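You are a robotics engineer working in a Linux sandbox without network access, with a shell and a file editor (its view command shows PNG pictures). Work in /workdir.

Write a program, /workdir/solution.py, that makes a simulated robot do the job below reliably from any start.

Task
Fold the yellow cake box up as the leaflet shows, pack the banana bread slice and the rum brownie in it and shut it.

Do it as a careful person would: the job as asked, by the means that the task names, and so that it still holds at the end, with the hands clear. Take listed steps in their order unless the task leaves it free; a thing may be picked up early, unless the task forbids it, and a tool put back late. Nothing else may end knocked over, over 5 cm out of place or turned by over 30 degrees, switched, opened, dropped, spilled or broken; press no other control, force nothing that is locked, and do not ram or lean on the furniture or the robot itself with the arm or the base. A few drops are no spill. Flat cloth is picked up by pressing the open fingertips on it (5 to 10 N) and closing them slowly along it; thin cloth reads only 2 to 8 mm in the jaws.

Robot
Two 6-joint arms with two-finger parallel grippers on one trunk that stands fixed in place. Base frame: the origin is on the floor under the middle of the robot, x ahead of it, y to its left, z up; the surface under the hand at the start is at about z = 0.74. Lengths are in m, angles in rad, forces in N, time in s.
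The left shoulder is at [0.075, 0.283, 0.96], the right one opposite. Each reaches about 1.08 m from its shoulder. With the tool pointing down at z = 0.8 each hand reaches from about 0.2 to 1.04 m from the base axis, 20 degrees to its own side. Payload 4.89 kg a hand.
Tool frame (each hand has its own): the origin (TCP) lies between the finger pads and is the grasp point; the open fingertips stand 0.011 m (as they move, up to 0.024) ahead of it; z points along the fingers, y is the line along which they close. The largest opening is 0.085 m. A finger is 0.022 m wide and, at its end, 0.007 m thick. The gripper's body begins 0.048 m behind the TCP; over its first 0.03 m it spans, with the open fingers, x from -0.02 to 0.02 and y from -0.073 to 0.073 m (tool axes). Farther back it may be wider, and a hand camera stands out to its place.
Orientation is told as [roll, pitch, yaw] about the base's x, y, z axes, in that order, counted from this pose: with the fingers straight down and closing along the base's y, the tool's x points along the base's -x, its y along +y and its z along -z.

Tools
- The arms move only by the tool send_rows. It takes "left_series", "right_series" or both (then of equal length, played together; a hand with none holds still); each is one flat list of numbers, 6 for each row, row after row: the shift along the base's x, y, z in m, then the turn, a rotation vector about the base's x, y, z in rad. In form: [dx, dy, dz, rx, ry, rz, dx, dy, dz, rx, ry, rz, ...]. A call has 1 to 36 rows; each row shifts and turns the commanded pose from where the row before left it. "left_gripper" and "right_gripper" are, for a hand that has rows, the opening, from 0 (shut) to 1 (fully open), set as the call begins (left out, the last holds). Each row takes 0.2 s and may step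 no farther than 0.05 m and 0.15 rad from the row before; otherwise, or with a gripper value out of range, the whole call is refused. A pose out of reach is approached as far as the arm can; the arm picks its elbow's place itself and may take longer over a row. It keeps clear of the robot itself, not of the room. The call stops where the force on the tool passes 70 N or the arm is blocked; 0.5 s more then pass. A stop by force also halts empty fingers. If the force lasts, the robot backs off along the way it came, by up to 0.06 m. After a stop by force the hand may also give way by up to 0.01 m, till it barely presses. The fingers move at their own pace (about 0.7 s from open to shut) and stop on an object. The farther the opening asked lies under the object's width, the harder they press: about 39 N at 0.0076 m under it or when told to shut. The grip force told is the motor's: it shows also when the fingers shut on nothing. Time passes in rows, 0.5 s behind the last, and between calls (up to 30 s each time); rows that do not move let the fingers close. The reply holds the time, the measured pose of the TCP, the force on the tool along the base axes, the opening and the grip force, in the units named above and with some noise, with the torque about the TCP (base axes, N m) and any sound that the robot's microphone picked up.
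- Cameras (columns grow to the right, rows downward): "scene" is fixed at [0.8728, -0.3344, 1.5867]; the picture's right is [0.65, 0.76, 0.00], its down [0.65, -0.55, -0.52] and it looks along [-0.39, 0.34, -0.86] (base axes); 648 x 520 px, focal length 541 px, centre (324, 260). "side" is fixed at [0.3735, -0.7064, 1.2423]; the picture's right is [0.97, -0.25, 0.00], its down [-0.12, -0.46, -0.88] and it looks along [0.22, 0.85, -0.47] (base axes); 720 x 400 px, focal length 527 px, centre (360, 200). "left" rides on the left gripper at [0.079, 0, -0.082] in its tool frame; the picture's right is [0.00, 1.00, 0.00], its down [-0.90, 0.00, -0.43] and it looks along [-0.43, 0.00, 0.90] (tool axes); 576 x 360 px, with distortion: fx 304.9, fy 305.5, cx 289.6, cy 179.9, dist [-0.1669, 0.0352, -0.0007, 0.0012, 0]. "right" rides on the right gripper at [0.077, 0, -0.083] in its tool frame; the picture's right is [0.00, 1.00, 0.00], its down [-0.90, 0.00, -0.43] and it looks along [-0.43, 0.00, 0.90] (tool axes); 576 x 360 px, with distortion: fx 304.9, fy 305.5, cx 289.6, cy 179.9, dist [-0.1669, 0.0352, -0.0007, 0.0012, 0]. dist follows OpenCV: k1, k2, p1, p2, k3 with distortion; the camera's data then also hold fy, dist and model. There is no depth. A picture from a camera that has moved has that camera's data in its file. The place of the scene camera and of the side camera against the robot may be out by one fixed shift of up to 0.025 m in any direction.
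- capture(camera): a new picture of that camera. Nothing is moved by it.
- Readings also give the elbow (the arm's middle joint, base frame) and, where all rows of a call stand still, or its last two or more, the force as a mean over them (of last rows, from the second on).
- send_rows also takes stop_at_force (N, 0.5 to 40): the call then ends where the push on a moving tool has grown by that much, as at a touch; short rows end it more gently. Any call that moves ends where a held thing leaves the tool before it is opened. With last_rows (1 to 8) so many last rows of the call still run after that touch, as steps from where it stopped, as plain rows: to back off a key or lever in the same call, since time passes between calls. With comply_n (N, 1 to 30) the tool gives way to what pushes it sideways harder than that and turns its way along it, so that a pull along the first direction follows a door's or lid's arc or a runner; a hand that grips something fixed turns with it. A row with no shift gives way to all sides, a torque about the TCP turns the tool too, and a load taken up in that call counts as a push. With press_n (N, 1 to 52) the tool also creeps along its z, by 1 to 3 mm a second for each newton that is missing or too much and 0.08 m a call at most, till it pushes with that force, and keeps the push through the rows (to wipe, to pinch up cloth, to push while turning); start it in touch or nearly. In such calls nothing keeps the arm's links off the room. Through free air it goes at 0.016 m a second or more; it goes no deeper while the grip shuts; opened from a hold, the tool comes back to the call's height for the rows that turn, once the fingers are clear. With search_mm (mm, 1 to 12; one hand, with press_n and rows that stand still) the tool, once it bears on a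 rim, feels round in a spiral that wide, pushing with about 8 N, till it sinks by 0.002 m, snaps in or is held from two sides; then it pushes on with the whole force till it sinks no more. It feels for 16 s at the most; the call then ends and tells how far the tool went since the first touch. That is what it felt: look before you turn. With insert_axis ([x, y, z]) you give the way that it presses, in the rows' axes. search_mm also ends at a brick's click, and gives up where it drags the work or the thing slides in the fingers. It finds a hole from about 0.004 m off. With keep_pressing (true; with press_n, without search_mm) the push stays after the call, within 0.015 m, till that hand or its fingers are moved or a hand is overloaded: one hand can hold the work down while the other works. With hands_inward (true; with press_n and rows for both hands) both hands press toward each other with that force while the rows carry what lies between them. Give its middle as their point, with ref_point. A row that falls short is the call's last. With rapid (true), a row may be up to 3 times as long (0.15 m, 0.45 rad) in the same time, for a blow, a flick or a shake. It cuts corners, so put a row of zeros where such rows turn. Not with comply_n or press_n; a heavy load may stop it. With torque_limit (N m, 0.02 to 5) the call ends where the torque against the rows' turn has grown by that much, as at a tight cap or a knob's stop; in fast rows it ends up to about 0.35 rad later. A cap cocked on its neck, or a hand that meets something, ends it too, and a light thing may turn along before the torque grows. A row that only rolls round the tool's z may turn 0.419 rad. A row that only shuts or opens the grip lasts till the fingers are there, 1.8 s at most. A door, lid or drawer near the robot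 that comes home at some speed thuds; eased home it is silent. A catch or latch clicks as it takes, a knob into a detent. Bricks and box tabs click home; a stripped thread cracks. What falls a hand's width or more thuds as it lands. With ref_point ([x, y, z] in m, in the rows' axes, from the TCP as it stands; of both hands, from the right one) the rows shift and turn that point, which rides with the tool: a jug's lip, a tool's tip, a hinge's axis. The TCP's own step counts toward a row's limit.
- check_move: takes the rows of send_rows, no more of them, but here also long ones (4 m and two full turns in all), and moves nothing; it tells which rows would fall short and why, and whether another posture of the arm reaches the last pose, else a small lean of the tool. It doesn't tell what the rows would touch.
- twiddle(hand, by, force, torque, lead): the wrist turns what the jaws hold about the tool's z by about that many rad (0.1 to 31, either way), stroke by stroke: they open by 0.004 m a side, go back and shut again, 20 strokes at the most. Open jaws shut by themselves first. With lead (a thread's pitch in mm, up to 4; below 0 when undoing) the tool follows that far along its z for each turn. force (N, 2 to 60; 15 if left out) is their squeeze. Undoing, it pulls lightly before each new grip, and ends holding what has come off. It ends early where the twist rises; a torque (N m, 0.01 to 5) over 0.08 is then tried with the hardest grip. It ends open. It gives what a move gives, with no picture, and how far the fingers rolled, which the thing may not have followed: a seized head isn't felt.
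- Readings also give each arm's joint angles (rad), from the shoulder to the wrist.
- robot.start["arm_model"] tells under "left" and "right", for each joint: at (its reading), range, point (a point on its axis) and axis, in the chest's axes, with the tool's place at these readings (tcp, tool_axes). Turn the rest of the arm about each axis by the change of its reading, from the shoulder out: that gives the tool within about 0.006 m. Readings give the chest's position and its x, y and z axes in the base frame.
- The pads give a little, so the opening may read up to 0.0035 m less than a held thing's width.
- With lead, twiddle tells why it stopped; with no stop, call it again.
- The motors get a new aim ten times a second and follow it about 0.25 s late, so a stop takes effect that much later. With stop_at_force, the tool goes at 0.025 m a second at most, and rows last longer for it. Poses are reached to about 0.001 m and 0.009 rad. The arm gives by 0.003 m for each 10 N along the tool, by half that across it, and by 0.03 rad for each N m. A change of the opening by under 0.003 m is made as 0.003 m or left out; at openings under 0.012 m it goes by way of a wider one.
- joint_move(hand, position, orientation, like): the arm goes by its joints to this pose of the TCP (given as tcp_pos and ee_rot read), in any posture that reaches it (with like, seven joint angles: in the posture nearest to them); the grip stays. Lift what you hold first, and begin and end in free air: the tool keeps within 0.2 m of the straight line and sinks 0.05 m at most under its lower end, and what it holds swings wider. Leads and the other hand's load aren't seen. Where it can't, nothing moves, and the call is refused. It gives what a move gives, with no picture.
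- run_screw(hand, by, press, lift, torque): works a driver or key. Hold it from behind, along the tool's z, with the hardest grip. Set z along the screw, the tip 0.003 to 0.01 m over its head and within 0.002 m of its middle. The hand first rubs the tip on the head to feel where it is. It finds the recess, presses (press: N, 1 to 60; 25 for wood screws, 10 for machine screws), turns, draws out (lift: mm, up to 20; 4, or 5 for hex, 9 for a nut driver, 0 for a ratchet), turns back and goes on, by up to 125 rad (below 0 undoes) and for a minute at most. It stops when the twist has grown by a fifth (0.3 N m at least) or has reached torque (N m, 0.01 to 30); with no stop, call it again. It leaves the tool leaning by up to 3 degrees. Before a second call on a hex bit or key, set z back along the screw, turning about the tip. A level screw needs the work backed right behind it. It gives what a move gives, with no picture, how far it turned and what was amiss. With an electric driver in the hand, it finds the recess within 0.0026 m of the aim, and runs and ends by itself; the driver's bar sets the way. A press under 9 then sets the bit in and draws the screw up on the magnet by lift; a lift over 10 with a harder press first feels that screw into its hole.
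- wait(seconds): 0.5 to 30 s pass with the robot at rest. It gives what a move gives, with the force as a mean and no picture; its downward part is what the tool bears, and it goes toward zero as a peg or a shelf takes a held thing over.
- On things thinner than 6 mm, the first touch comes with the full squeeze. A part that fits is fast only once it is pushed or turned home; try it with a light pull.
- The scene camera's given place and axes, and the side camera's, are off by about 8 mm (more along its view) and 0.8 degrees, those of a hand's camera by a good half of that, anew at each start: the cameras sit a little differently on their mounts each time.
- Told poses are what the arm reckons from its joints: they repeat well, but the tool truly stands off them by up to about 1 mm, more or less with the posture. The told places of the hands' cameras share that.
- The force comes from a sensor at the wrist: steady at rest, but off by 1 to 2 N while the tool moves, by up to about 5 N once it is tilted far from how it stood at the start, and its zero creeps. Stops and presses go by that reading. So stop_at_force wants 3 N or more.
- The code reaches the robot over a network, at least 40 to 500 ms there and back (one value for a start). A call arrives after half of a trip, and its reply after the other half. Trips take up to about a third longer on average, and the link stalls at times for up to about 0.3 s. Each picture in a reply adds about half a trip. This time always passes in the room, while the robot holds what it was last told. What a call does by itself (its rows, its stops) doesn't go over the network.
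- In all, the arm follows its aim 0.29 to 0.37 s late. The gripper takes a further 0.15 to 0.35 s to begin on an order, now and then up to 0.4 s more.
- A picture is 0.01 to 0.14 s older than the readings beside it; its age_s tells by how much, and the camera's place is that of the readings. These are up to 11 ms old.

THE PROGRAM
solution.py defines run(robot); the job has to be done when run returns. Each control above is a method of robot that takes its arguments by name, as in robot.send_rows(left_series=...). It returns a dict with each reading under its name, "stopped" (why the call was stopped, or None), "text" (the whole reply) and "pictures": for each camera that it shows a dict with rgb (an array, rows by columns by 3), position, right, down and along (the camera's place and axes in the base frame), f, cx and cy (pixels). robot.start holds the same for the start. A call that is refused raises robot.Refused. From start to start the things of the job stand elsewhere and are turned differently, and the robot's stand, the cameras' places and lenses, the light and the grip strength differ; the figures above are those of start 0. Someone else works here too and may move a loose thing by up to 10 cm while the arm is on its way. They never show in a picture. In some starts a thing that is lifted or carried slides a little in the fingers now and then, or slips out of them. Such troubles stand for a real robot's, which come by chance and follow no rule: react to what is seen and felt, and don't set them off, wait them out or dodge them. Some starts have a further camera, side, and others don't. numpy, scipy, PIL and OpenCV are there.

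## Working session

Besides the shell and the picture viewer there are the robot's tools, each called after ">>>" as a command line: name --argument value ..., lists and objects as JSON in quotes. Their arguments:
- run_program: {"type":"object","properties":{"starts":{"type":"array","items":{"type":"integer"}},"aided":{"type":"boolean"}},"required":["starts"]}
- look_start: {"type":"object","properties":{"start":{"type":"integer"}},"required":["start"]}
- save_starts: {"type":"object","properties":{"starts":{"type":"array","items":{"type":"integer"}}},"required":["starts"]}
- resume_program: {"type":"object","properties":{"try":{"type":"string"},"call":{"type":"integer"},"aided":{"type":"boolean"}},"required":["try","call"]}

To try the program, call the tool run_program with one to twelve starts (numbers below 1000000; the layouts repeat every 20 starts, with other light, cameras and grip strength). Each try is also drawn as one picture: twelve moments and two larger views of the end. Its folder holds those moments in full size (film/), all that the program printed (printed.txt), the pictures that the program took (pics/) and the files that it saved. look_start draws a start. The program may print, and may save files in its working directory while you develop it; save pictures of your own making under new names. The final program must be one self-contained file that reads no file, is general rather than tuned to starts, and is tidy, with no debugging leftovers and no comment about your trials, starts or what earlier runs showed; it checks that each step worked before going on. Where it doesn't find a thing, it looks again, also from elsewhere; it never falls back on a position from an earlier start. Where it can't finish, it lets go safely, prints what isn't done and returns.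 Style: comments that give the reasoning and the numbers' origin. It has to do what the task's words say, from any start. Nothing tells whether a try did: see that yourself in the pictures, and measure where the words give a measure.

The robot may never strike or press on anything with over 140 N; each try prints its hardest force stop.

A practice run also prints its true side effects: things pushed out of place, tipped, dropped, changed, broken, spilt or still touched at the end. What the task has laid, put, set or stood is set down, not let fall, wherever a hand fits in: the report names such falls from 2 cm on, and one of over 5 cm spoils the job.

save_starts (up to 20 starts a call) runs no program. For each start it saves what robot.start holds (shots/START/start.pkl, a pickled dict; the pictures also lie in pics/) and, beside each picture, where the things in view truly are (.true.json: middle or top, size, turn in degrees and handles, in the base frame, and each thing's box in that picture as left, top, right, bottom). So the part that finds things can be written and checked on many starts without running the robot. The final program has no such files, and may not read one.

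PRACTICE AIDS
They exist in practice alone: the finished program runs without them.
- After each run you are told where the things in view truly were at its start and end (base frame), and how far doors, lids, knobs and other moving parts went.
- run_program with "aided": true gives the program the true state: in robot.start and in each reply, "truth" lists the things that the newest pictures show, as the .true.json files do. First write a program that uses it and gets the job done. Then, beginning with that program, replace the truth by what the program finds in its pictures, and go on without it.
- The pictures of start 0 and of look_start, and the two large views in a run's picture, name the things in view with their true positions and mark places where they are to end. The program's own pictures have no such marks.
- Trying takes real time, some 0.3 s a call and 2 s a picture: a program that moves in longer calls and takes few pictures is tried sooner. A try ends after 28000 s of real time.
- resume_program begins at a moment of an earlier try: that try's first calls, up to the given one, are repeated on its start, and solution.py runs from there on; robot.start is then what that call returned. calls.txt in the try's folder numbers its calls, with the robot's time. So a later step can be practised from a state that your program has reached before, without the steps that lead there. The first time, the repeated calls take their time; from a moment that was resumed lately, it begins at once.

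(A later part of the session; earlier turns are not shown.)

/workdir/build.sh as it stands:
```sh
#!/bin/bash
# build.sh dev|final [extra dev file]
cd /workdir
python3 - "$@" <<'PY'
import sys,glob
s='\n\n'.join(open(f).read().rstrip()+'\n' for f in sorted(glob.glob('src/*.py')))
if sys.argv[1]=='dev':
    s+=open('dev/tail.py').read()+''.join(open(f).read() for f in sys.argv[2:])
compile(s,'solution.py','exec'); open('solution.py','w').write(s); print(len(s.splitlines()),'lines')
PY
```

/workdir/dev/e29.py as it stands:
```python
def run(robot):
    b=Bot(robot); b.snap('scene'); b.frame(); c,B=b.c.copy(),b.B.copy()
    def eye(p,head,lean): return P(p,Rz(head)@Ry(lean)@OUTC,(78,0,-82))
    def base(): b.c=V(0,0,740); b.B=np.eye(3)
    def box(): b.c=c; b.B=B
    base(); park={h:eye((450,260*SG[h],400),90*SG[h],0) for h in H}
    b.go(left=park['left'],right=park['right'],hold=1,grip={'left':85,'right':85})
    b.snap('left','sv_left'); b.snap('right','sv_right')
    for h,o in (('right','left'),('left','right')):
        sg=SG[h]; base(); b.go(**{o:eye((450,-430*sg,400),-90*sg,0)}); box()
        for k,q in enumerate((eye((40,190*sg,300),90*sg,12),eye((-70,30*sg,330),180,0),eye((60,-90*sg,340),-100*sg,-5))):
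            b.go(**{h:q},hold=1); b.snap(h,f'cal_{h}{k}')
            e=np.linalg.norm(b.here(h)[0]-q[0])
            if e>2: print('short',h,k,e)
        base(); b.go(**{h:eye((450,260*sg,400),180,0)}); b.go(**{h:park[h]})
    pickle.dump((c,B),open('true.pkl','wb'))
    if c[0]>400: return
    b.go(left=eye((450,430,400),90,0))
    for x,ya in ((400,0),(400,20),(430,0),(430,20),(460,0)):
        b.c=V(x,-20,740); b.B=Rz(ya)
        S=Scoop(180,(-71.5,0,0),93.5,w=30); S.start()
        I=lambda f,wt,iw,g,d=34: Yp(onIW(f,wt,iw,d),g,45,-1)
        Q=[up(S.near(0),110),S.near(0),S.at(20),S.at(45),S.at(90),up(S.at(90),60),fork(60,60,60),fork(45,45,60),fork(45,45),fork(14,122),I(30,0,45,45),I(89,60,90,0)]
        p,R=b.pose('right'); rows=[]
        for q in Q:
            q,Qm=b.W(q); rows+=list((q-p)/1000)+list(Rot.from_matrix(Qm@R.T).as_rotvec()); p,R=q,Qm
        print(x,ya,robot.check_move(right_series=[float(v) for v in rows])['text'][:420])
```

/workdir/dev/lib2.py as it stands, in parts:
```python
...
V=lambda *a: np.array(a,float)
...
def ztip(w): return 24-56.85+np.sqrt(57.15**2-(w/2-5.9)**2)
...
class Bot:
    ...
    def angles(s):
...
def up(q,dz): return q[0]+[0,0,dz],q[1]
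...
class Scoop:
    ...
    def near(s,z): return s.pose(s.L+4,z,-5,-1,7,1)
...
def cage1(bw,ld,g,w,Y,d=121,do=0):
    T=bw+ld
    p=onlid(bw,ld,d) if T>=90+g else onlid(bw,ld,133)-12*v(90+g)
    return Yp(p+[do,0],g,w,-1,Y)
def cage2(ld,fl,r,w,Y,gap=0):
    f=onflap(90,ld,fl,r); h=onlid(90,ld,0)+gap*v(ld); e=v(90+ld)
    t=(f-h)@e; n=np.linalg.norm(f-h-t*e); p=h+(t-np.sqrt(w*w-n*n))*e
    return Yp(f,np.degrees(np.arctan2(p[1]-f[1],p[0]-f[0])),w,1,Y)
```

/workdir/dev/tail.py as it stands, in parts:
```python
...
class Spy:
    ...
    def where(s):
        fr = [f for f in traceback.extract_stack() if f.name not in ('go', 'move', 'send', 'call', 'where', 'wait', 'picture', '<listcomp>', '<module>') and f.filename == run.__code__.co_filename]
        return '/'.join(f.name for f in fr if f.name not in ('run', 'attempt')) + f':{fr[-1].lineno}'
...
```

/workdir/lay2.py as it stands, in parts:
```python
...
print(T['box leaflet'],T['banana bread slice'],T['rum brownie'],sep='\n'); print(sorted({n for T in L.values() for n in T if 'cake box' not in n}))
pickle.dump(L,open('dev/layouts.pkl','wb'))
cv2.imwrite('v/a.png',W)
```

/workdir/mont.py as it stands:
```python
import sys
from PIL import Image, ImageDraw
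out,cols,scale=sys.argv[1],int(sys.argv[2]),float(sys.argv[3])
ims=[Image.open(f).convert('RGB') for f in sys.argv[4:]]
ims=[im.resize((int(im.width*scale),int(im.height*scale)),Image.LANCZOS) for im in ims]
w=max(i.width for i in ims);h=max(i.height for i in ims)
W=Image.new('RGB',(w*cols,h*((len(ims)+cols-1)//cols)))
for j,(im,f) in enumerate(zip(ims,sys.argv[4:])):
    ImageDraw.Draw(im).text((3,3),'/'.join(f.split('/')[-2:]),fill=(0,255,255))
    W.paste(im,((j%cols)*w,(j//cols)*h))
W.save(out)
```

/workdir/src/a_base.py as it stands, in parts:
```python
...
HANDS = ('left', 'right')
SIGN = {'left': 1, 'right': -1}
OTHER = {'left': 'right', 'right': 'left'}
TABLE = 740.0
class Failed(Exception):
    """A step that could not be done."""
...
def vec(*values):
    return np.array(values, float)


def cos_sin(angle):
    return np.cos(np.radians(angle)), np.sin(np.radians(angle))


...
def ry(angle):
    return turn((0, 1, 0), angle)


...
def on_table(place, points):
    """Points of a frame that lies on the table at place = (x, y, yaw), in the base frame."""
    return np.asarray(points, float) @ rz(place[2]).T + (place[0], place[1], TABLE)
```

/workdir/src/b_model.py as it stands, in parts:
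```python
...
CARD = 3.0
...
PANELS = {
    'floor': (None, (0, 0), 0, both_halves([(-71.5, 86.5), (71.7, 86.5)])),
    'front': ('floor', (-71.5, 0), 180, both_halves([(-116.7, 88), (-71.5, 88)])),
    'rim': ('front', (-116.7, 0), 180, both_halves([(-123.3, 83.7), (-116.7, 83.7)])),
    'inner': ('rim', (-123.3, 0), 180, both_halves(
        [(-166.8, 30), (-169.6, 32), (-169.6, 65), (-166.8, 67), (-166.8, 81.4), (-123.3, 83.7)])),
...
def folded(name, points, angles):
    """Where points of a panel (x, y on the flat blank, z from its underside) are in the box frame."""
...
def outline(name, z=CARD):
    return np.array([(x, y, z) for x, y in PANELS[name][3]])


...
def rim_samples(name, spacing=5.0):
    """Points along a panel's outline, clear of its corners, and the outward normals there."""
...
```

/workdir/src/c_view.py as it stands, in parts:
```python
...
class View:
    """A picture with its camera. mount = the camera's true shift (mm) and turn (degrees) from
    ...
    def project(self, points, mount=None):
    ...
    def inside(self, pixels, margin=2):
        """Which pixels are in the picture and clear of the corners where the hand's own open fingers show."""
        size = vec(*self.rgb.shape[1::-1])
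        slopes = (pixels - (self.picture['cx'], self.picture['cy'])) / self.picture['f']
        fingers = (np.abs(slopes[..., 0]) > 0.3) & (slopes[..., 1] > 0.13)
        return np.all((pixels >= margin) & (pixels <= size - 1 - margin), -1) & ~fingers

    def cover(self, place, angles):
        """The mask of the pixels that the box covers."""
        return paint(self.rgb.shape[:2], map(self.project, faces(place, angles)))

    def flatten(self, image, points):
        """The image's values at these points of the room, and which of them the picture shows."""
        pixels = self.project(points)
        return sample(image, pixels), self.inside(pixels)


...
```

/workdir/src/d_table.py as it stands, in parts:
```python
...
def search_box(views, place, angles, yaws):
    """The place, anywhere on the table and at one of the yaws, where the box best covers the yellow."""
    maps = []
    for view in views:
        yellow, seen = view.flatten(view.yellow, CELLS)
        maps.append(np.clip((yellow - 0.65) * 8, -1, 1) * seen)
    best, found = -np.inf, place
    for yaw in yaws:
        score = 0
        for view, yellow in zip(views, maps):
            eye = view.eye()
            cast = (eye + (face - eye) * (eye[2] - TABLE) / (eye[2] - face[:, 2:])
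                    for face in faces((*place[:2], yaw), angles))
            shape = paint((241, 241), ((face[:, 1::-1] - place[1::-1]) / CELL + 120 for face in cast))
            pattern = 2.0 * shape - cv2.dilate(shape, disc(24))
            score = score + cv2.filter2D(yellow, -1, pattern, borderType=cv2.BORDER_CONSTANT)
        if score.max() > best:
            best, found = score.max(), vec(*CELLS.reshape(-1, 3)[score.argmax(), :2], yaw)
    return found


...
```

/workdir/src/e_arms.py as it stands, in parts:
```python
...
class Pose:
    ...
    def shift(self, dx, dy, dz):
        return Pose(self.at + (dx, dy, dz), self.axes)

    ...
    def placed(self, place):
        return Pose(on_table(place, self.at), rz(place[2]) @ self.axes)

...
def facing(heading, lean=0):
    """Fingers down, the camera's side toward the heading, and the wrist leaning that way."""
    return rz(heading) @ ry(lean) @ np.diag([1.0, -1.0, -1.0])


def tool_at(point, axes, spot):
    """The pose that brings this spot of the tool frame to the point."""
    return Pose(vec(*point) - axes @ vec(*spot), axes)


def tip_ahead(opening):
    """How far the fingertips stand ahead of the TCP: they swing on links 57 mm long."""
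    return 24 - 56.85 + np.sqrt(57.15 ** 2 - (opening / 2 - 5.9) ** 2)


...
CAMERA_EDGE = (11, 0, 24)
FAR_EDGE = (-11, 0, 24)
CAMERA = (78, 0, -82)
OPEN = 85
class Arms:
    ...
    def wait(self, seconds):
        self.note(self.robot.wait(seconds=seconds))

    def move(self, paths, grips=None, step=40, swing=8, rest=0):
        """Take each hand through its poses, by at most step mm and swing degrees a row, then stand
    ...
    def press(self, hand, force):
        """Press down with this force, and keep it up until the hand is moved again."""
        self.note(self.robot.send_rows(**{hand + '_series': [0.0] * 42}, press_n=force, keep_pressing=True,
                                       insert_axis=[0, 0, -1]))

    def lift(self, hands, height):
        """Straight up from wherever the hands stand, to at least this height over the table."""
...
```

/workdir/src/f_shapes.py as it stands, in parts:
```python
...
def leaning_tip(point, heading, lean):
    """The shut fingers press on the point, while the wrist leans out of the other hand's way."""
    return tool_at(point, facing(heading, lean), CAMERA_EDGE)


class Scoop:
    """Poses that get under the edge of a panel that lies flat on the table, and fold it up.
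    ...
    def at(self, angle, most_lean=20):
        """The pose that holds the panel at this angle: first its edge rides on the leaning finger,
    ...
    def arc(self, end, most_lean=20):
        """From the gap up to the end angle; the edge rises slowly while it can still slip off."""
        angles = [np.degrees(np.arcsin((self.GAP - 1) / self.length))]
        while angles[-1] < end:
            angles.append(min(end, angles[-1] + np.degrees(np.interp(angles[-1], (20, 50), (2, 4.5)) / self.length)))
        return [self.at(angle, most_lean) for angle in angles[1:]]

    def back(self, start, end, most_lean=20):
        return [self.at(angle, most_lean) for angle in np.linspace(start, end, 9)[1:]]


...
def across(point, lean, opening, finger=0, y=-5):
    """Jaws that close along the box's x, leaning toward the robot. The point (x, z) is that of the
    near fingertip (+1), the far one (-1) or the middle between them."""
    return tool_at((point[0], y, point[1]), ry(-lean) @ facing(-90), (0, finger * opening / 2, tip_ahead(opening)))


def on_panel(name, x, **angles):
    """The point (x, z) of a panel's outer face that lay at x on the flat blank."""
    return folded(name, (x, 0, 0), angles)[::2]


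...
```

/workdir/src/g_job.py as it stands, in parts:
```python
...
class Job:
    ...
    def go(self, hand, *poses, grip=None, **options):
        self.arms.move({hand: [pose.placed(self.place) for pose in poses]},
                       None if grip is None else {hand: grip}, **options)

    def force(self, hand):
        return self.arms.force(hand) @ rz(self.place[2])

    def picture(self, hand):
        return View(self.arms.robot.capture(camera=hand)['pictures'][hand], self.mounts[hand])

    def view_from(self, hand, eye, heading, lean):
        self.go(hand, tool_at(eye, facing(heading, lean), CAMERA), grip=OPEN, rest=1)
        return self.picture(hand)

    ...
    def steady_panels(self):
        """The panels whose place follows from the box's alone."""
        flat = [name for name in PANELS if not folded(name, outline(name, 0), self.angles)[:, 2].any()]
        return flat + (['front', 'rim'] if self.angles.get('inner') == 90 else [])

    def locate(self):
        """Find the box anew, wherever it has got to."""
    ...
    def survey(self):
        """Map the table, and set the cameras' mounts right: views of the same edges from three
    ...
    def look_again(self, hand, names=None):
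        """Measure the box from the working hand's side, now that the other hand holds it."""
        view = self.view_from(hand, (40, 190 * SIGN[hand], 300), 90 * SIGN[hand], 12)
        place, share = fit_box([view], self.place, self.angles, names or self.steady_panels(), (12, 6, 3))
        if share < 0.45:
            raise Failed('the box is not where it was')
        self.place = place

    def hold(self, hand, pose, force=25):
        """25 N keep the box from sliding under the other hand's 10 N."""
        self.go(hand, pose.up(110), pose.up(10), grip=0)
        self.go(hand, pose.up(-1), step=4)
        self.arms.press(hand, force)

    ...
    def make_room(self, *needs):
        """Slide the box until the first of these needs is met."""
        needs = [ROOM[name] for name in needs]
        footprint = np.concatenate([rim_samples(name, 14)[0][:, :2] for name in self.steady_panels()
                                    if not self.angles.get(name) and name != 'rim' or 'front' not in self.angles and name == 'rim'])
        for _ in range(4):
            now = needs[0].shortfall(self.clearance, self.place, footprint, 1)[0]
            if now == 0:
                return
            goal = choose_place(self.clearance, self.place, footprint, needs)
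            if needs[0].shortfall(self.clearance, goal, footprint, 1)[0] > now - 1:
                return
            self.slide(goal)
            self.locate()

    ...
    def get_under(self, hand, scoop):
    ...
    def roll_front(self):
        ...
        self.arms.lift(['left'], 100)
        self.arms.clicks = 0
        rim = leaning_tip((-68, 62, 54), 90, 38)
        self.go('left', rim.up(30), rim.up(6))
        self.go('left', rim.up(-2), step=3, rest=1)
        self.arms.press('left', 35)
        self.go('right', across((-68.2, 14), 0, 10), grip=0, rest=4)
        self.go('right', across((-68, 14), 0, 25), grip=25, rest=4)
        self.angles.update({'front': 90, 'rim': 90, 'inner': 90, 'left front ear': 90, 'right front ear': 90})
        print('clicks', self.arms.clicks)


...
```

```bash
cd /workdir && cut -c1-170 runs/044_start7/printed.txt | tail -32; cut -c1-170 runs/045_start7/printed.txt | tail -10
```

```text
frame [566.8  -3.6 740. ] 1.99
[6] hold l tip=(-77 9 46) e=(1.5 -0.6 -0.5) F=(-4.2 5.8 31.0) op=0/23 | FW=91 IW=87 LBE=93 LF=49 LLW=102 LS=90 Ld=7 RBE=93 RLW=101 RS=90 WT=92
[7] raise r tip=(134 -31 177) e=(-0.5 -0.7 0.3) F=(2.4 0.7 2.9) op=0/23 | BW=53 LF=62 Ld=22
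[8] back r tip=(243 -31 94) e=(-0.6 -1.0 0.3) F=(1.1 -0.4 1.7) op=0/23 | BW=21 LF=56 Ld=8
[9] bw r tip=(63 -30 166) e=(0.4 0.4 -0.2) F=(0.8 -0.7 1.2) op=0/24 | BW=83 LF=49 Ld=19
[10] ld r tip=(-1 -30 117) e=(-0.6 -0.3 -0.5) F=(0.8 -0.7 1.8) op=0/23 | BW=91 Ld=49
[11] back r tip=(207 -30 188) e=(-0.2 -0.2 0.2) F=(0.2 0.1 0.9) op=0/26 | BW=47 Ld=25
[15] hold l tip=(-72 68 50) e=(0.5 0.1 0.7) F=(-1.4 3.5 21.2) op=0/24 | 
[16] over r tip=(135 -14 151) e=(-0.4 1.0 -0.2) F=(-0.5 -0.4 1.8) op=56/0 | 
[17] bw r tip=(-38 -15 140) e=(0.6 -0.4 -0.3) F=(0.4 -0.2 1.7) op=56/0 | BW=91 Ld=42
[18] ld r tip=(-53 -15 119) e=(-0.2 0.3 0.5) F=(0.8 0.3 1.5) op=56/0 | Ld=54
[20] 58,42 r tip=(-44 -15 108) e=(0.8 0.2 -0.2) F=(-0.1 -0.2 3.3) op=56/1 | Ld=56
[21] 60,60 r tip=(-42 -15 99) e=(-0.2 0.0 -0.0) F=(0.2 0.1 1.8) op=56/0 | LF=59 Ld=60
[22] 64,80 r tip=(-38 -15 86) e=(-0.1 -0.0 0.2) F=(0.2 0.2 2.1) op=56/0 | BW=84 LF=68 Ld=70
[23] 68,104 r tip=(-30 -15 74) e=(-0.3 0.3 0.2) F=(-1.1 0.4 2.6) op=57/1 | LBE=89 LF=91 Ld=73 RBE=89
[24] 73,106 r tip=(-30 -15 65) e=(-0.3 -0.1 -0.3) F=(-2.2 0.1 3.0) op=57/2 | BW=85 LF=93 Ld=78
[25] 78,102 r tip=(-31 -15 63) e=(1.0 -0.2 3.0) F=(-0.8 -0.8 8.0) op=58/4 | LF=90 Ld=79
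[28] lid83 r tip=(-30 -15 65) e=(4.8 0.1 8.3) F=(4.7 -1.2 17.8) op=58/7 | FW=89 LF=88
[29] lid88 r tip=(-30 -15 66) e=(5.2 0.0 12.7) F=(4.2 -3.6 28.4) op=61/26 | BW=91 FW=90 LBE=91 LF=96 Ld=74 RBE=91
[30] lid92 r tip=(-33 -15 60) e=(2.8 0.2 9.0) F=(6.7 -1.4 28.2) op=64/14 | LBE=96 RBE=96 WT=93
[32] off r tip=(-33 -15 118) e=(-0.1 -0.5 -0.2) F=(-0.3 -0.2 1.4) op=56/0 | BW=86 LBE=89 LF=92 Ld=80 RBE=89 WT=92
box=[ 1. -1.  0.],0,0
frame [567.8  -4.6 740. ] 1.99
[3] lid86,80 r tip=(-11 -24 73) e=(-0.3 0.6 0.9) F=(1.0 -0.1 2.4) op=0/22 | BW=86 FW=89 IW=87 LBE=89 LF=91 LLW=101 LS=90 Ld=80 RBE=89 RLW=100 RS=90 WT=92
[4] lid88,84 r tip=(-14 -25 62) e=(0.6 0.1 0.2) F=(1.7 0.6 2.8) op=0/22 | Ld=85
[5] lid90,87 r tip=(-16 -25 53) e=(0.6 0.1 -0.5) F=(1.7 -0.1 2.5) op=0/23 | BW=87 LF=89 Ld=90
[6] lid90,90 r tip=(-17 -25 48) e=(0.3 -0.0 -0.5) F=(1.3 -0.3 2.5) op=0/23 | LF=87 Ld=93
[7] lid90,92 r tip=(-18 -25 45) e=(-0.3 -0.2 0.6) F=(1.4 -0.1 3.4) op=0/23 | LF=85 Ld=94
[8] off r tip=(-18 -25 106) e=(-0.1 0.2 0.6) F=(1.1 -0.0 0.1) op=0/25 | 

BW=87 FW=89 IW=87 LBE=89 LF=85 LLW=101 LS=90 Ld=94 RBE=89 RLW=100 RS=90 WT=92
```

```bash
cd /workdir && python3 mont.py v/b.png 3 0.9 runs/044_start7/s1.png runs/044_start7/s2.png runs/045_start7/s3.png
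```

```text
(no output)
```

View /workdir/v/b.png

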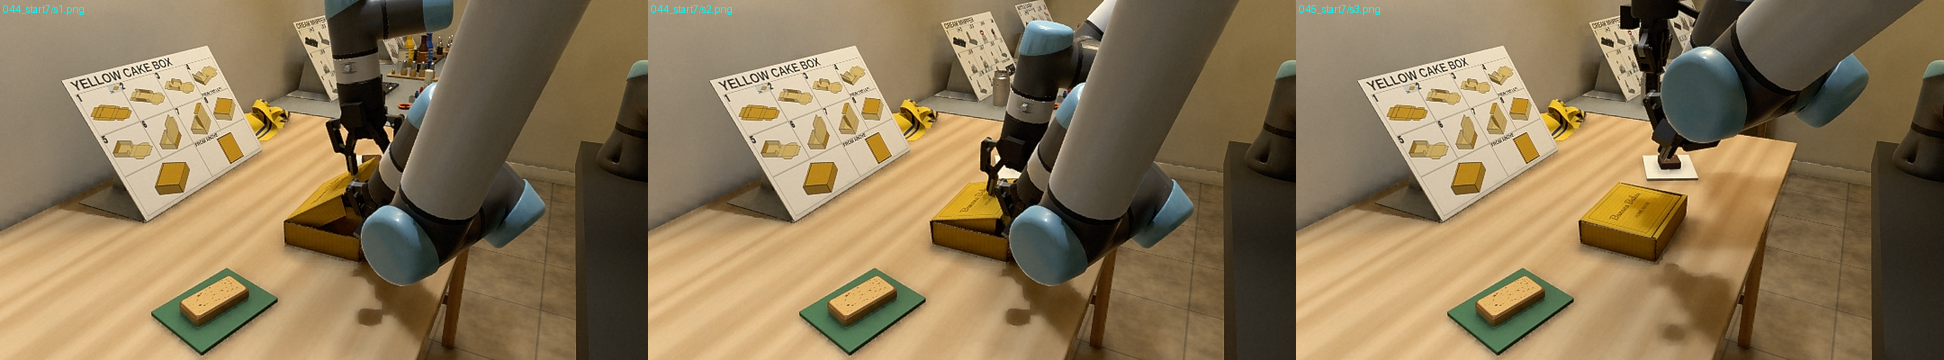

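```bash
cd /workdir && cat >> src/c_view.py <<'EOF'


def fit_angle(views, place, angles, name, candidates):
    """The panel's angle at which the box's silhouette best covers the yellow."""
    yellows = [np.clip((view.yellow - 0.65) * 8, -1, 1) * view.inside(np.indices(view.yellow.shape).T).T for view in views]
    return max(candidates, key=lambda angle: sum(
        np.sum(view.cover(place, {**angles, name: angle}) * yellow) for view, yellow in zip(views, yellows)))
EOF
python3 - <<'EOF'
s=open('src/c_view.py').read()
s=s.replace("view.inside(np.indices(view.yellow.shape).T).T for view in views]","view.inside(np.indices(view.yellow.shape[::-1]).T)\n               for view in views]")
open('src/c_view.py','w').write(s)
EOF
cat > src/d_u_cakes.py <<'EOF'
# ---------------------------------------------------------------- the cakes

class Cake:
    """A cake, known by a step from dark to light on all four sides: the bread's crust against its
    crumb, the brownie against whatever it lies on. The bands count inward from the outline."""

    def __init__(self, name, size, dark, light, least):
        self.name, self.size, self.dark, self.light, self.least = name, size, dark, light, least

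    def patterns(self, yaw, cell):
        """For each side its light band less its dark band, and last the cake's middle."""
        half = int(np.hypot(*self.size[:2]) / 2 / cell) + int(10 / cell)
        c, s = cos_sin(yaw)
        x, y = np.mgrid[-half:half + 1, -half:half + 1] * cell
        u, v = (c * x + s * y, self.size[0] / 2), (c * y - s * x, self.size[1] / 2)
        for (out, depth), (along, width) in ((u, v), (v, u)):
            for sign in (1, -1):
                light, dark = (np.clip(np.minimum(depth - sign * out - a, b - depth + sign * out) / cell + 0.5, 0, 1)
                               * (np.abs(along) < width - 7) for a, b in (self.light, self.dark))
                yield light / light.sum() - dark / dark.sum()
        middle = (np.abs(u[0]) < u[1] - 8) & (np.abs(v[0]) < v[1] - 8)
        yield middle / middle.sum()

    def find(self, view, near, reach, top):
        """The cake's place (x, y, yaw) within reach of near, its top at that height; None if it isn't there."""
        cell, swing = (1.0, 2) if reach < 60 else (2.0, 6)
        half = int((reach + np.hypot(*self.size[:2]) / 2 + 10) / cell) + 1
        x, y = np.mgrid[-half:half + 1, -half:half + 1] * cell
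        colour, seen = view.flatten(cv2.GaussianBlur(view.rgb, (0, 0), 0.6),
                                    np.dstack([near[0] + x, near[1] + y, np.full(x.shape, TABLE + top)]))
        shade = np.log(colour[..., 1] + 10)
        redness = np.where(seen, np.log(colour[..., 0] + 10) - shade, -1).astype(np.float32)
        best, found = self.least, None
        for yaw in range(0, 180, swing):
            *steps, red = (cv2.matchTemplate(image, pattern.astype(np.float32), cv2.TM_CCORR)
                           for image, pattern in zip([shade] * 4 + [redness], self.patterns(yaw, cell)))
            # Both cakes are brown, unlike the boards, the paper and the fingers.
            score = np.where((red > 0.12) & (np.min(steps, 0) > self.least / 2), np.mean(steps, 0), 0)
            if score.max() > best:
                offset = (np.array(np.unravel_index(score.argmax(), score.shape)) - len(score) // 2) * cell
                best, found = score.max(), vec(*(near[:2] + offset), yaw)
        return found


BREAD = Cake('banana bread slice', (90, 50, 18), dark=(-0.5, 3.5), light=(3.5, 9), least=0.15)
BROWNIE = Cake('rum brownie', (52, 50, 20), dark=(0, 8), light=(-10, 0), least=0.45)
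EOF
cat > dev/t_cake.py <<'EOF'
import sys,pickle,time,glob
exec(''.join(open(f).read() for f in sorted(glob.glob('/workdir/src/[a-d]*.py'))).replace("        return found\n","        self.best=best\n        return found\n"))
np.set_printoptions(precision=1,suppress=True,linewidth=170)
L=pickle.load(open('dev/layouts.pkl','rb'))
def test(k,f,reach):
    v=View(pickle.load(open(f,'rb')),np.zeros(6)); o=f[5:]
    for c in (BREAD,BROWNIE):
        t=L[k][c.name]; p=vec(*t['centre'])*1000; vis=v.inside(v.project(p),25)
        r=c.find(v,p+(7,-5,0) if reach<60 else vec(520,np.sign(p[1])*200),reach,8+c.size[2])
        o+=f"  {c.name[:3]} {'vis' if vis else '---'} "+('None' if r is None else f"{r[:2]-p[:2]} {(r[2]-t['yaw']+90)%180-90:.0f} s={c.best:.2f}")
    print(o)
t=time.time()
for k in (1,13,16,18):
    for n in ('sv_left','sv_right','cal_left1'): test(k,f'runs/046_start{k}/{n}.pkl',300)
print(time.time()-t)
for h in HANDS: test(7,f'runs/047_start7/above_{h}.pkl',20)
EOF
python3 dev/t_cake.py
```

```text
046_start1/sv_left.pkl  ban vis [ 3. -2.] 1 s=0.44  rum --- [ 2. 16.] 6 s=0.71
046_start1/sv_right.pkl  ban vis [-5. -2.] 1 s=0.33  rum --- None
046_start1/cal_left1.pkl  ban vis [ 285. -176.] -11 s=0.27  rum vis [-6. 18.] 0 s=1.05
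046_start13/sv_left.pkl  ban vis [2. 0.] 2 s=0.40  rum --- [-3.  9.] 47 s=0.63
046_start13/sv_right.pkl  ban vis [-2. -4.] 2 s=0.29  rum vis [-5.  7.] 83 s=0.64
046_start13/cal_left1.pkl  ban --- None  rum --- None
046_start16/sv_left.pkl  ban vis [1. 2.] -3 s=0.39  rum vis [-2.  1.] -89 s=0.67
046_start16/sv_right.pkl  ban vis [ 5. 12.] -3 s=0.23  rum vis [2. 5.] 1 s=0.94
046_start16/cal_left1.pkl  ban vis [-1.  6.] -3 s=0.37  rum vis [-6.  1.] -89 s=0.91
046_start18/sv_left.pkl  ban --- [-412.  -49.] 48 s=0.18  rum --- [-15.  25.] 22 s=0.73
046_start18/sv_right.pkl  ban --- None  rum --- None
046_start18/cal_left1.pkl  ban --- None  rum --- None
4.417745351791382
047_start7/above_left.pkl  ban vis [-4. -4.] 0 s=0.52  rum --- None
047_start7/above_right.pkl  ban --- None  rum vis [-5.  4.] -1 s=1.18
```

```bash
cd /workdir && python3 - <<'EOF'
s=open('src/d_u_cakes.py').read()
old=s[s.index("        colour, seen = view.flatten("):s.index("        best, found = self.least")]
new='''        spots = np.dstack([near[0] + x, near[1] + y, np.full(x.shape, TABLE + top)])
        colour, seen = view.flatten(cv2.GaussianBlur(view.rgb, (0, 0), 0.6), spots)
        shade = np.log(colour[..., 1] + 10)
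        seen &= view.flatten(view.yellow, spots)[0] < 0.75
        redness = np.where(seen, np.log(colour[..., 0] + 10) - shade, -0.3).astype(np.float32)
'''
s=s.replace(old,new).replace("unlike the boards, the paper and the fingers","unlike the card, the boards, the paper and the fingers")
open('src/d_u_cakes.py','w').write(s)

s=open('src/f_shapes.py').read()
s+='''

def behind_lid(back, lid, lean=5, x=238.6, y=-30):
    """The shut fingers, leaning away from the robot, behind the lid near its end. While the lid
    leans farther than they do, its end rides on them instead."""
    if back + lid >= 90 - lean:
        point = on_panel('lid', x, back=back, lid=lid)
    else:
        point = on_panel('lid', 249.6, back=back, lid=lid) - 11 * vec(*cos_sin(90 - lean))
    return tool_at((point[0], y, point[1]), facing(180, -lean), CAMERA_EDGE)


CAGE = 56  # the opening that takes the corner between lid and flap
CAGE_Y = -22


def over_lid(back, lid, x=237.6):
    """The far one of the open fingers does as behind_lid; the near one stands before the flap."""
    if back + lid >= 80:
        point = on_panel('lid', x, back=back, lid=lid)
    else:
        point = on_panel('lid', 249.6, back=back, lid=lid) - 12 * vec(*cos_sin(80))
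    return across(point, -10, CAGE, -1, CAGE_Y)
'''
open('src/f_shapes.py','w').write(s)

s=open('src/g_job.py').read()
s=s.replace('''        return flat + (['front', 'rim'] if self.angles.get('inner') == 90 else [])''',
'''        return flat + (['front', 'rim', 'left side', 'right side'] if 'inner' in self.angles else [])''')
old=s[s.index("        footprint = np.concatenate("):s.index("        for _ in range(4):\n            now")]
new='''        footprint = np.concatenate([folded(name, rim_samples(name, 14)[0], self.angles) for name in PANELS])
        footprint = footprint[(footprint[:, 2] < 12) | (footprint[:, 0] > 80), :2]
'''
s=s.replace(old,new)
old=s[s.index("        self.angles.update({'front': 90"):]
new='''        self.angles.update({name: 90 for name in PANELS if name in self.angles or name in ('rim', 'inner')})
        print('clicks', self.arms.clicks)

    def hold_rim(self):
        """Raising the lid tips the tray, so it is held at its far end, and harder."""
        self.hold('left', tool_at((-73, 10, 48.2), facing(180, 12), (-6, 0, 24)), 40)

    def hold_lid(self, hand, x, y):
        """Press the lid down to the table; the tray rocks up meanwhile."""
        def on_lid(angle):
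            return leaning_tip(folded('lid', (x, y, CARD), {'back': angle}), 90 * SIGN[hand], 20)

        self.go(hand, on_lid(40).up(70), on_lid(40), grip=0)
        self.go(hand, *(on_lid(angle) for angle in (30, 20, 10, 5)), step=8)
        self.go(hand, on_lid(0).up(-1), step=4)
        self.arms.press(hand, 25)

    def look_at_lid(self, hand):
        self.angles.update(back=0, lid=0)
        self.look_again(hand, [name for name in ('lid', 'flap', 'left wing', 'right wing') if not self.angles.get(name)])
        self.angles.update(back=22)

    def fold_back(self):
        """Fold the back wall up, then lay the lid down again: its wings and flap are folded on the table."""
        self.make_room('flap', 'right wing', 'left wing')
        self.hold_rim()
        self.look_again('right')
        scoop = Scoop((71.7, -30), 0, 214.8, 30)
        self.get_under('right', scoop)
        self.go('right', *scoop.arc(108, 5)[::2], rest=1)
        self.go('right', *scoop.back(108, 45, 5), scoop.at(45, 5).shift(15, 0, 0), scoop.at(45, 5).shift(15, 0, 110))

        def before_lid(back):
            return tool_at(folded('lid', (142, -30, CARD), {'back': back}), facing(180, 10), FAR_EDGE)

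        self.go('right', before_lid(66).up(200), before_lid(66), grip=0)
        self.go('right', *(before_lid(back) for back in np.linspace(66, 0, 12)), step=8, rest=20)
        self.go('right', *(before_lid(back) for back in (15, 30, 45)))
        self.angles['back'] = 22

    def fold_flap(self):
        self.make_room('flap', 'right wing', 'left wing')
        self.hold_lid('left', 180, 40)
        self.look_at_lid('right')
        scoop = Scoop((249.6, -30), 0, 36.9, 30)
        self.get_under('right', scoop)
        # Only just folded: the flap's spring is what later holds the lid shut.
        self.go('right', *scoop.arc(97, 3), rest=1)
        self.go('right', *scoop.back(97, 35, 3))
        self.angles['flap'] = 49

    def fold_wing(self, hand):
        s = SIGN[hand]
        self.make_room(hand + ' wing', OTHER[hand] + ' wing', 'flap')
        self.hold_lid(OTHER[hand], 185, -30 * s)
        self.look_at_lid(hand)
        scoop = Scoop((195, 82 * s), 90 * s, 37.3, 30, -s)
        self.get_under(hand, scoop)
        # Kept at a little over 90 degrees, a wing finds its way inside the tray's side by itself.
        self.go(hand, *scoop.arc(166), rest=1)
        self.arms.wait(12)
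        self.go(hand, *scoop.back(166, 70))
        self.angles[hand + ' wing'] = 96

    def raise_lid(self):
        self.hold_rim()
        self.look_again('right')
        start = self.angles['back'] - 2
        self.go('right', behind_lid(start, 0).shift(25, 0, 110), behind_lid(start, 0).shift(25, 0, 0), grip=0)
        self.go('right', *(behind_lid(back, back / 9) for back in np.linspace(start, 90, 12)),
                behind_lid(90, 30), behind_lid(90, 50, x=227), step=20, rest=25)
        self.go('right', *(behind_lid(back, 0.4 * back) for back in np.linspace(90, 40, 6)),
                behind_lid(40, 16).shift(15, 0, 60))
        self.angles.update(back=47, lid=25)

    def shut_lid(self):
        self.hold('left', tool_at((-69, 78, 48), ry(-25) @ facing(90, 20), (11, 3, 24)))
        self.look_again('right')
        start = over_lid(45, 25).shift(15, 0, 0)
        self.go('right', start.up(70), start, grip=CAGE)
        self.go('right', *(over_lid(back, 0.42 * back + 6) for back in np.linspace(45, 90, 8)))
        self.go('right', over_lid(90, 48), over_lid(90, 56, 234.6), step=10)
        for x, z, lean in CAGE_PATH:
            self.go('right', across((x, z), lean, CAGE, 1, CAGE_Y), step=4, swing=3, rest=2)
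            self.arms.robot.capture(camera='side') if 'side' in self.arms.robot.start['pictures'] and z < 60 else None
        self.arms.lift(['right'], 110)
        self.go('right', behind_lid(86, 68, 0, 216.6, -25), grip=0, rest=3)
        for lid in (80, 86, 90, 92):
            self.go('right', behind_lid(88, lid, 0, 216.6, -25), step=3, rest=2)
        self.angles.update(back=88, lid=92, flap=88)

    # ---- packing

    def find_cake(self, cake):
        for hand in HANDS if cake is BREAD else HANDS[::-1]:
            s = SIGN[hand]
            view = self.view_from(hand, (20, 380 * s, 300), 90 * s, -5)
            spot = cake.find(view, on_table(self.place, (20, 260 * s, 0)), 260, 8 + cake.size[2])
            if spot is not None:
                return hand, spot
        raise Failed(f'the {cake.name} is not to be seen')

    def pack(self, cake):
        hand, spot = self.find_cake(cake)
        s = SIGN[hand]

        def grasp(spot, z):
            """Jaws across the cake's width, fingertips at z, turned as little as may be."""
            yaw = (spot[2] + 180 - 135 * s + 90) % 180 - 90 + 135 * s
            return tool_at((0, 0, z), facing(yaw), (0, 0, tip_ahead(47))).placed((*spot[:2], 0))

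        over = grasp(spot, 0)
        self.arms.move({hand: [tool_at((*spot[:2], TABLE + 210), over.axes @ ry(15), CAMERA)]}, {hand: OPEN}, rest=1)
        spot = cake.find(self.picture(hand), spot, 30, 8 + cake.size[2])
        if spot is None:
            raise Failed(f'the {cake.name} has gone')
        self.arms.move({hand: [grasp(spot, 60), grasp(spot, 35)]}, {hand: 64}, rest=1)
        free = self.arms.force(hand)
        self.arms.move({hand: [grasp(spot, 13), grasp(spot, 5.5)]}, step=4, rest=3)
        ground = 8 if (self.arms.force(hand) - free)[2] > 3.5 else 0
        self.arms.move({hand: [grasp(spot, ground + 2.5)]}, step=4, rest=1)
        self.arms.move({hand: [grasp(spot, ground + 2.5)]}, {hand: 47}, rest=5)
        self.picture(hand)
        heading = 180 if cake is BREAD else 90 * s
        seat = tool_at((1.5, (24 if cake is BREAD else 39) * s, CARD + 2.5), facing(heading), (0, 0, tip_ahead(47)))
        self.arms.move({hand: [grasp(spot, 62)]}, step=10, rest=1)
        self.picture(hand)
        self.go(hand, seat.up(57), step=20, rest=1)
        self.picture(hand)
        self.go(hand, seat.up(10), step=10)
        self.go(hand, seat, step=3, rest=1)
        self.go(hand, seat, grip=56, rest=4)
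        self.go(hand, seat.up(70), step=12)


CAGE_PATH = ((-73, 113, -15), (-69.5, 100, -3), (-65.5, 83, 10), (-58, 69, 18), (-58, 56, 26), (-58.5, 54.5, 20), (-60, 54, 14),
             (-62, 54, 8), (-68, 55, 8))


def run(robot):
    job = Job(robot)
    try:
        job.survey()
        for step, *arguments in ((job.fold_side, 'right'), (job.fold_side, 'left'), (job.fold_ears, 'left'),
                                 (job.fold_ears, 'right'), (job.raise_front,), (job.roll_front,), (job.fold_back,),
                                 (job.fold_flap,), (job.fold_wing, 'right'), (job.fold_wing, 'left'), (job.raise_lid,),
                                 (job.pack, BREAD), (job.pack, BROWNIE), (job.shut_lid,)):
            step(*arguments)
            job.locate()
    except Failed as failure:
        print('Not done:', failure)
        job.arms.lift(HANDS, 150)
'''
s=s.replace(old,new)
open('src/g_job.py','w').write(s)
EOF
python3 - <<'EOF'
exec(open('/workdir/dev/lib2.py').read())
for a in ((58,42,32),(60,60,29),(64,80,28),(68,104,28),(73,106,26),(78,102,20)):
    p,R=cage2(*a,56,-15); print(a,(p+R@V(0,28,ztip(56)))[::2],np.degrees(np.arcsin(R[0,2])).round(1))
p,R=cage1(90,56,-10,56,-15,118); print((p+R@V(0,28,ztip(56)))[::2])
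EOF
```

```text
(58, 42, 32) [-72.9 112.9] -9.1
(60, 60, 29) [-69.3  99.8] -2.5
(64, 80, 28) [-65.5  83. ] 5.0
(68, 104, 28) [-57.   68.8] 9.2
(73, 106, 26) [-57.4  59.4] 11.7
(78, 102, 20) [-59.9  54.2] 10.4
[-80.4 123.5]
```

```bash
cd /workdir && python3 - <<'EOF'
s=open('src/g_job.py').read()
old=s[s.index("CAGE_PATH = ("):s.index("def run(robot)")]
s=s.replace(old,"""CAGE_PATH = ((-73, 113, -9), (-69.3, 100, -2.5), (-65.5, 83, 5), (-57, 69, 9), (-57.4, 59.4, 12), (-58, 57, 10), (-59, 57, 6),
             (-60, 57, 2), (-67, 58, 2))


""")
open('src/g_job.py','w').write(s)
EOF
./build.sh dev
```

```text
1078 lines
```

>>> run_program --starts '[7]' --aided true

```text
start 7: the program ran to its end; ended at 353 s after 147 calls; force stops 0; side effects: none; picture: runs/051_start7/film.png
truly, at the start (base frame, m): yellow cake box middle [0.56, -0.007, 0.741], turned -87.0 degrees; banana bread slice middle [0.641, 0.279, 0.757], turned -108.0 degrees; yellow cake box inside top [0.562, -0.006, 0.743], turned -87.0 degrees; rum brownie middle [0.61, -0.298, 0.758], turned 121.0 degrees; white cake board middle [0.61, -0.298, 0.744], turned 117.0 degrees; yellow cake box right back ear middle [0.659, -0.111, 0.741], turned to 0.0 degrees (shut 90.0, open 0.0); yellow cake box right side middle [0.566, -0.116, 0.741], turned to 0.0 degrees (shut 90.0, open 0.0); yellow cake box right lid wing middle [0.751, -0.096, 0.741], turned to 0.0 degrees (shut 90.0, open 0.0); yellow cake box right front ear middle [0.469, -0.12, 0.741], turned to -0.0 degrees (shut 90.0, open 0.0); yellow cake box left side middle [0.555, 0.102, 0.741], turned to 0.0 degrees (shut 90.0, open 0.0); yellow cake box left front ear middle [0.458, 0.098, 0.741], turned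 to -0.0 degrees (shut 90.0, open 0.0); yellow cake box left back ear middle [0.649, 0.107, 0.741], turned to 0.0 degrees (shut 90.0, open 0.0); green cake board middle [0.641, 0.279, 0.744], turned -104.0 degrees; yellow cake box back wall middle [0.655, -0.002, 0.741], turned to -0.0 degrees (shut 90.0, open 0.0); yellow cake box front wall middle [0.466, -0.011, 0.741], turned to -0.0 degrees (shut 90.0, open 0.0); yellow cake box lid middle [0.743, 0.002, 0.741], turned to 0.0 degrees (shut 90.0, open 0.0)
truly, at the end (base frame, m): yellow cake box middle [0.572, -0.017, 0.742], turned -85.0 degrees; banana bread slice middle [0.641, 0.279, 0.757], turned -108.0 degrees; yellow cake box inside top [0.573, -0.017, 0.743], turned -85.0 degrees; rum brownie middle [0.61, -0.298, 0.758], turned 121.0 degrees; white cake board middle [0.61, -0.298, 0.744], turned 117.0 degrees; green cake board middle [0.641, 0.279, 0.744], turned -104.0 degrees; yellow cake box right side middle [0.58, -0.107, 0.764], turned to 82.1 degrees (shut 90.0, open 0.0); yellow cake box left side middle [0.564, 0.071, 0.764], turned to 83.9 degrees (shut 90.0, open 0.0); yellow cake box right back ear middle [0.643, -0.076, 0.767], turned to 95.0 degrees (shut 90.0, open 0.0); yellow cake box left back ear middle [0.632, 0.052, 0.766], turned to 93.5 degrees (shut 90.0, open 0.0); yellow cake box right front ear middle [0.505, -0.085, 0.768], turned to 81.4 degrees (shut 90.0, open 0.0); yellow cake box left front ear middle [0.495, 0.036, 0.767], turned to 82.6 degrees (shut 90.0, open 0.0); yellow cake box inner wall middle [0.493, -0.025, 0.791], turned to 73.3 degrees (shut 90.0, open 0.0); yellow cake box left lid wing middle [0.748, 0.098, 0.742], turned to 0.1 degrees (shut 90.0,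 open 0.0); yellow cake box right lid wing middle [0.766, -0.099, 0.742], turned to 0.3 degrees (shut 90.0, open 0.0); yellow cake box wall top middle [0.473, -0.026, 0.781], turned to 34.8 degrees (shut 90.0, open 0.0)
truly, parts that move: yellow cake box right back ear turns from 90 (shut) to 0 (open) degrees: 0 at the start, -6.1 to 159.5 on the way, 95 at the end; yellow cake box right side turns from 90 (shut) to 0 (open) degrees: 0 at the start, 0 to 137.4 on the way, 82.1 at the end; yellow cake box right lid wing turns from 90 (shut) to 0 (open) degrees: 0 at the start, 0 to 0.3 on the way, 0.3 at the end; yellow cake box right front ear turns from 90 (shut) to 0 (open) degrees: -0 at the start, -6.1 to 156.1 on the way, 81.4 at the end; yellow cake box left side turns from 90 (shut) to 0 (open) degrees: 0 at the start, 0 to 140.4 on the way, 83.9 at the end; yellow cake box left front ear turns from 90 (shut) to 0 (open) degrees: -0 at the start, -12.6 to 152 on the way, 82.6 at the end; yellow cake box left back ear turns from 90 (shut) to 0 (open) degrees: 0 at the start, -12.5 to 157 on the way, 93.5 at the end; yellow cake box back wall turns from 90 (shut) to 0 (open) degrees: -0 at the start, -0 to 1.2 on the way, 0.1 at the end
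clicks 0
Not done: the box is not to be seen
147 calls BW=0 FW=52 IW=73 LBE=94 LFE=83 LS=84 RBE=95 RFE=81 RS=82 WT=35
```

```bash
cd /workdir && grep -E "slide|get_under|fold_side:" runs/051_start7/log.txt | cut -c1-150 | sed 's/make_room\///' ; grep -E "roll_front|raise_front:" runs/051_start7/log.txt | cut -c1-140
```

```text
[26] fold_side/get_under:787 r(2 -150 8.9) F(1 -1 1) w50/0 | 
[27] fold_side/get_under:789 r(2 -150 1.1) F(0 -1 5) w50/0 | 
[28] fold_side/get_under:795 r(3 -145 1.3) F(1 -7 3) w50/0 | 
[29] fold_side/get_under:801 r(3 -144 1.4) F(0 -9 3) w50/0 | 
[30] fold_side/get_under:802 r(-1 -143 2.6) F(3 -6 2) w50/0 | RS=7
[31] fold_side:812 r(0 -74 22.4) F(0 -5 7) w51/2 | RBE=-4 RFE=-4 RS=137 box=[ 1.  2. -0.],0,0
[32] fold_side:813 | RBE=-6 RFE=-6 box=[ 1.  2. -0.],0,0
[33] fold_side:814 r(0 -118 26.6) F(2 -0 -1) w50/0 | RBE=-1 RFE=-1 RS=82 box=[ 1.  2. -0.],0,0
[43] fold_side/get_under:787 l(2 151 9.7) F(1 -0 1) w50/0 | box=[ 2.  2. -0.],0,0
[44] fold_side/get_under:789 l(2 149 1.5) F(-0 0 4) w50/0 | box=[ 2.  2. -0.],0,0
[45] fold_side/get_under:795 l(2 146 1.7) F(1 12 4) w50/0 | box=[ 2.  2. -0.],0,0
[46] fold_side/get_under:802 l(-1 145 2.9) F(1 9 3) w50/0 | LS=8
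[47] fold_side:812 l(-0 73 22.6) F(-1 8 5) w51/2 | LBE=-10 LFE=-10 LS=140 box=[ 3.  1. -0.],0,0
[48] fold_side:813 | LBE=-12 LFE=-13 LS=140 box=[ 3.  1. -0.],0,0
[49] fold_side:814 l(1 118 26.6) F(-2 -1 0) w50/0 | LBE=-1 LFE=-1 LS=84 box=[ 3.  1. -0.],0,0
[91] raise_front/get_under:787 r(-183 -1 9.2) F(1 -1 0) w30/0 | 
[92] raise_front/get_under:789 r(-183 -2 1.0) F(1 -1 4) w30/0 | 
[93] raise_front/get_under:795 r(-179 -2 1.2) F(-6 -2 5) w30/0 | 
[94] raise_front/get_under:802 r(-178 1 2.7) F(-5 -0 4) w30/0 | FW=2 WT=1
[95] raise_front:837 r(-121 -1 73.7) F(0 0 -2) w30/0 | FW=56 IW=8 WT=9 box=[ 2.  1. -0.],-0,0
[96] raise_front:837 r(-77 -1 83.1) F(-1 -0 -2) w30/1 | FW=88 IW=6 LFE=89 RFE=89 WT=7 box=[ 2.  1. -0.],-0,0
[97] raise_front:838 r(-177 -0 126.3) F(2 -0 -1) w30/0 | FW=43 IW=1 LFE=79 RFE=81 WT=1 box=[ 2.  1. -0.],-0,0
[102] roll_front/hold:745 l(30 2 18.3) F(-1 -1 -1) w0/27 | 
[103] roll_front/hold:746 l(30 2 7.4) F(-1 -1 3) w0/23 | 
[104] roll_front/hold/press:535 l(30 2 7.0) F(-6 1 22) w0/22 | 
[105] roll_front/look_again/view_from:690 r(40 -95 225.4) F(1 -0 0) w85/0 | 
[106] roll_front/look_again/view_from:691 CAP right place=[563.5  -8.1   2.9] | 
[107] roll_front:847 r(-158 -5 95.2) F(2 1 -2) w50/0 | box=[ 1.  4. -0.],-1,0
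[108] roll_front:848 r(-115 -4 48.5) F(3 1 -2) w50/0 | box=[ 1.  4. -0.],-1,0
[109] roll_front:849 r(-113 -5 45.4) F(3 1 -2) w6/0 | FW=45 box=[ 1.  4. -0.],-1,0
[110] roll_front:851 r(-116 -4 23.6) F(-2 -2 6) w4/3 | FW=16 IW=95 WT=10 box=[ 1.  4. -0.],-1,0
[111] roll_front:852 r(-110 -5 44.7) F(4 -0 -3) w3/4 | FW=42 IW=48 WT=1 box=[ 1.  4. -0.],-1,0
[112] roll_front:853 r(-110 -4 47.1) F(1 -1 0) w45/0 | FW=40 box=[ 1.  4. -0.],-1,0
[113] roll_front:854 r(-107 -5 102.4) F(0 -0 0) w45/0 | box=[ 1.  4. -0.],-1,0
[114] roll_front:859 r(-143 -5 44.6) F(3 1 -1) w45/0 | box=[ 1.  4. -0.],-1,0
[115] roll_front:862 r(-123 -4 56.9) F(2 1 -2) w45/0 | FW=48 box=[ 1.  4. -0.],-1,0
[116] roll_front:862 r(-102 -4 62.0) F(2 1 -3) w45/0 | FW=60 IW=55 LFE=81 box=[ 1.  4. -0.],-1,0
[117] roll_front:862 r(-82 -4 60.7) F(2 0 -2) w45/0 | FW=70 IW=62 LFE=84 RFE=83 WT=3 box=[ 1.  4. -0.],-1,0
[118] roll_front:862 r(-67 -5 53.9) F(1 1 -1) w45/0 | FW=77 IW=71 LFE=86 RFE=86 WT=5 box=[ 1.  4. -0.],-1,0
[119] roll_front:862 r(-58 -5 49.2) F(1 0 -0) w45/0 | FW=84 IW=76 LFE=88 RFE=88 WT=6 box=[ 1.  4. -0.],-1,0
[120] roll_front:862 r(-57 -5 42.9) F(2 -1 4) w45/1 | FW=86 IW=89 LFE=89 RFE=90 RS=78 WT=8 box=[ 1.  4. -0.],-1,0
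[121] roll_front:862 r(-58 -5 38.7) F(2 -1 5) w45/2 | FW=88 IW=101 LS=81 RS=81 WT=9 box=[ 1.  4. -0.],-1,0
[122] roll_front:862 r(-60 -5 36.3) F(5 0 5) w46/3 | IW=108 LS=82 RFE=89 box=[ 1.  4. -0.],-1,0
[123] roll_front:862 r(-62 -5 32.5) F(5 -1 5) w46/3 | FW=90 IW=115 LS=83 RS=83 box=[ 1.  4. -0.],-1,0
[124] roll_front:862 r(-63 -5 29.1) F(7 -1 7) w46/4 | IW=117 WT=12 box=[ 1.  4. -0.],-1,0
[125] roll_front:862 r(-66 -5 25.5) F(8 -1 9) w46/5 | IW=119 LS=84 RS=84 WT=17 box=[ 1.  4. -0.],-1,0
[126] roll_front:864 r(-57 -5 21.9) F(0 -0 6) w31/1 | IW=120 WT=20 box=[ 1.  4. -0.],-1,0
[127] roll_front:864 r(-61 -5 18.2) F(3 -0 7) w22/6 | IW=125 LFE=90 LS=86 RS=86 WT=30 box=[ 1.  4. -0.],-1,0
[128] roll_front:864 r(-65 -5 15.3) F(4 1 5) w16/7 | IW=123 WT=45 box=[ 1.  4. -0.],-1,0
[129] roll_front/lift:542 l(29 5 75.5) F(-1 -1 -1) w0/26 | IW=121 WT=48 box=[1. 4. 0.],-1,0
[130] roll_front:869 l(-68 53 67.7) F(-2 -1 -0) w0/27 | LS=87 RS=87 box=[1. 5. 0.],0,0
[131] roll_front:870 l(-68 53 58.5) F(-2 -1 1) w0/23 | box=[1. 4. 0.],0,0
[132] roll_front/press:535 l(-66 53 56.9) F(-3 -1 18) w0/23 STOP stopped in row 5 (right hand): the held thing left the tool; the commanded 
[133] roll_front:872 r(-69 -5 13.4) F(2 -1 1) w9/32 | IW=114 box=[-0.  4.  0.],-1,0
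[134] roll_front:873 r(-68 -5 14.2) F(2 -0 2) w25/0 | IW=103 WT=62 box=[-0.  5.  0.],0,0
```

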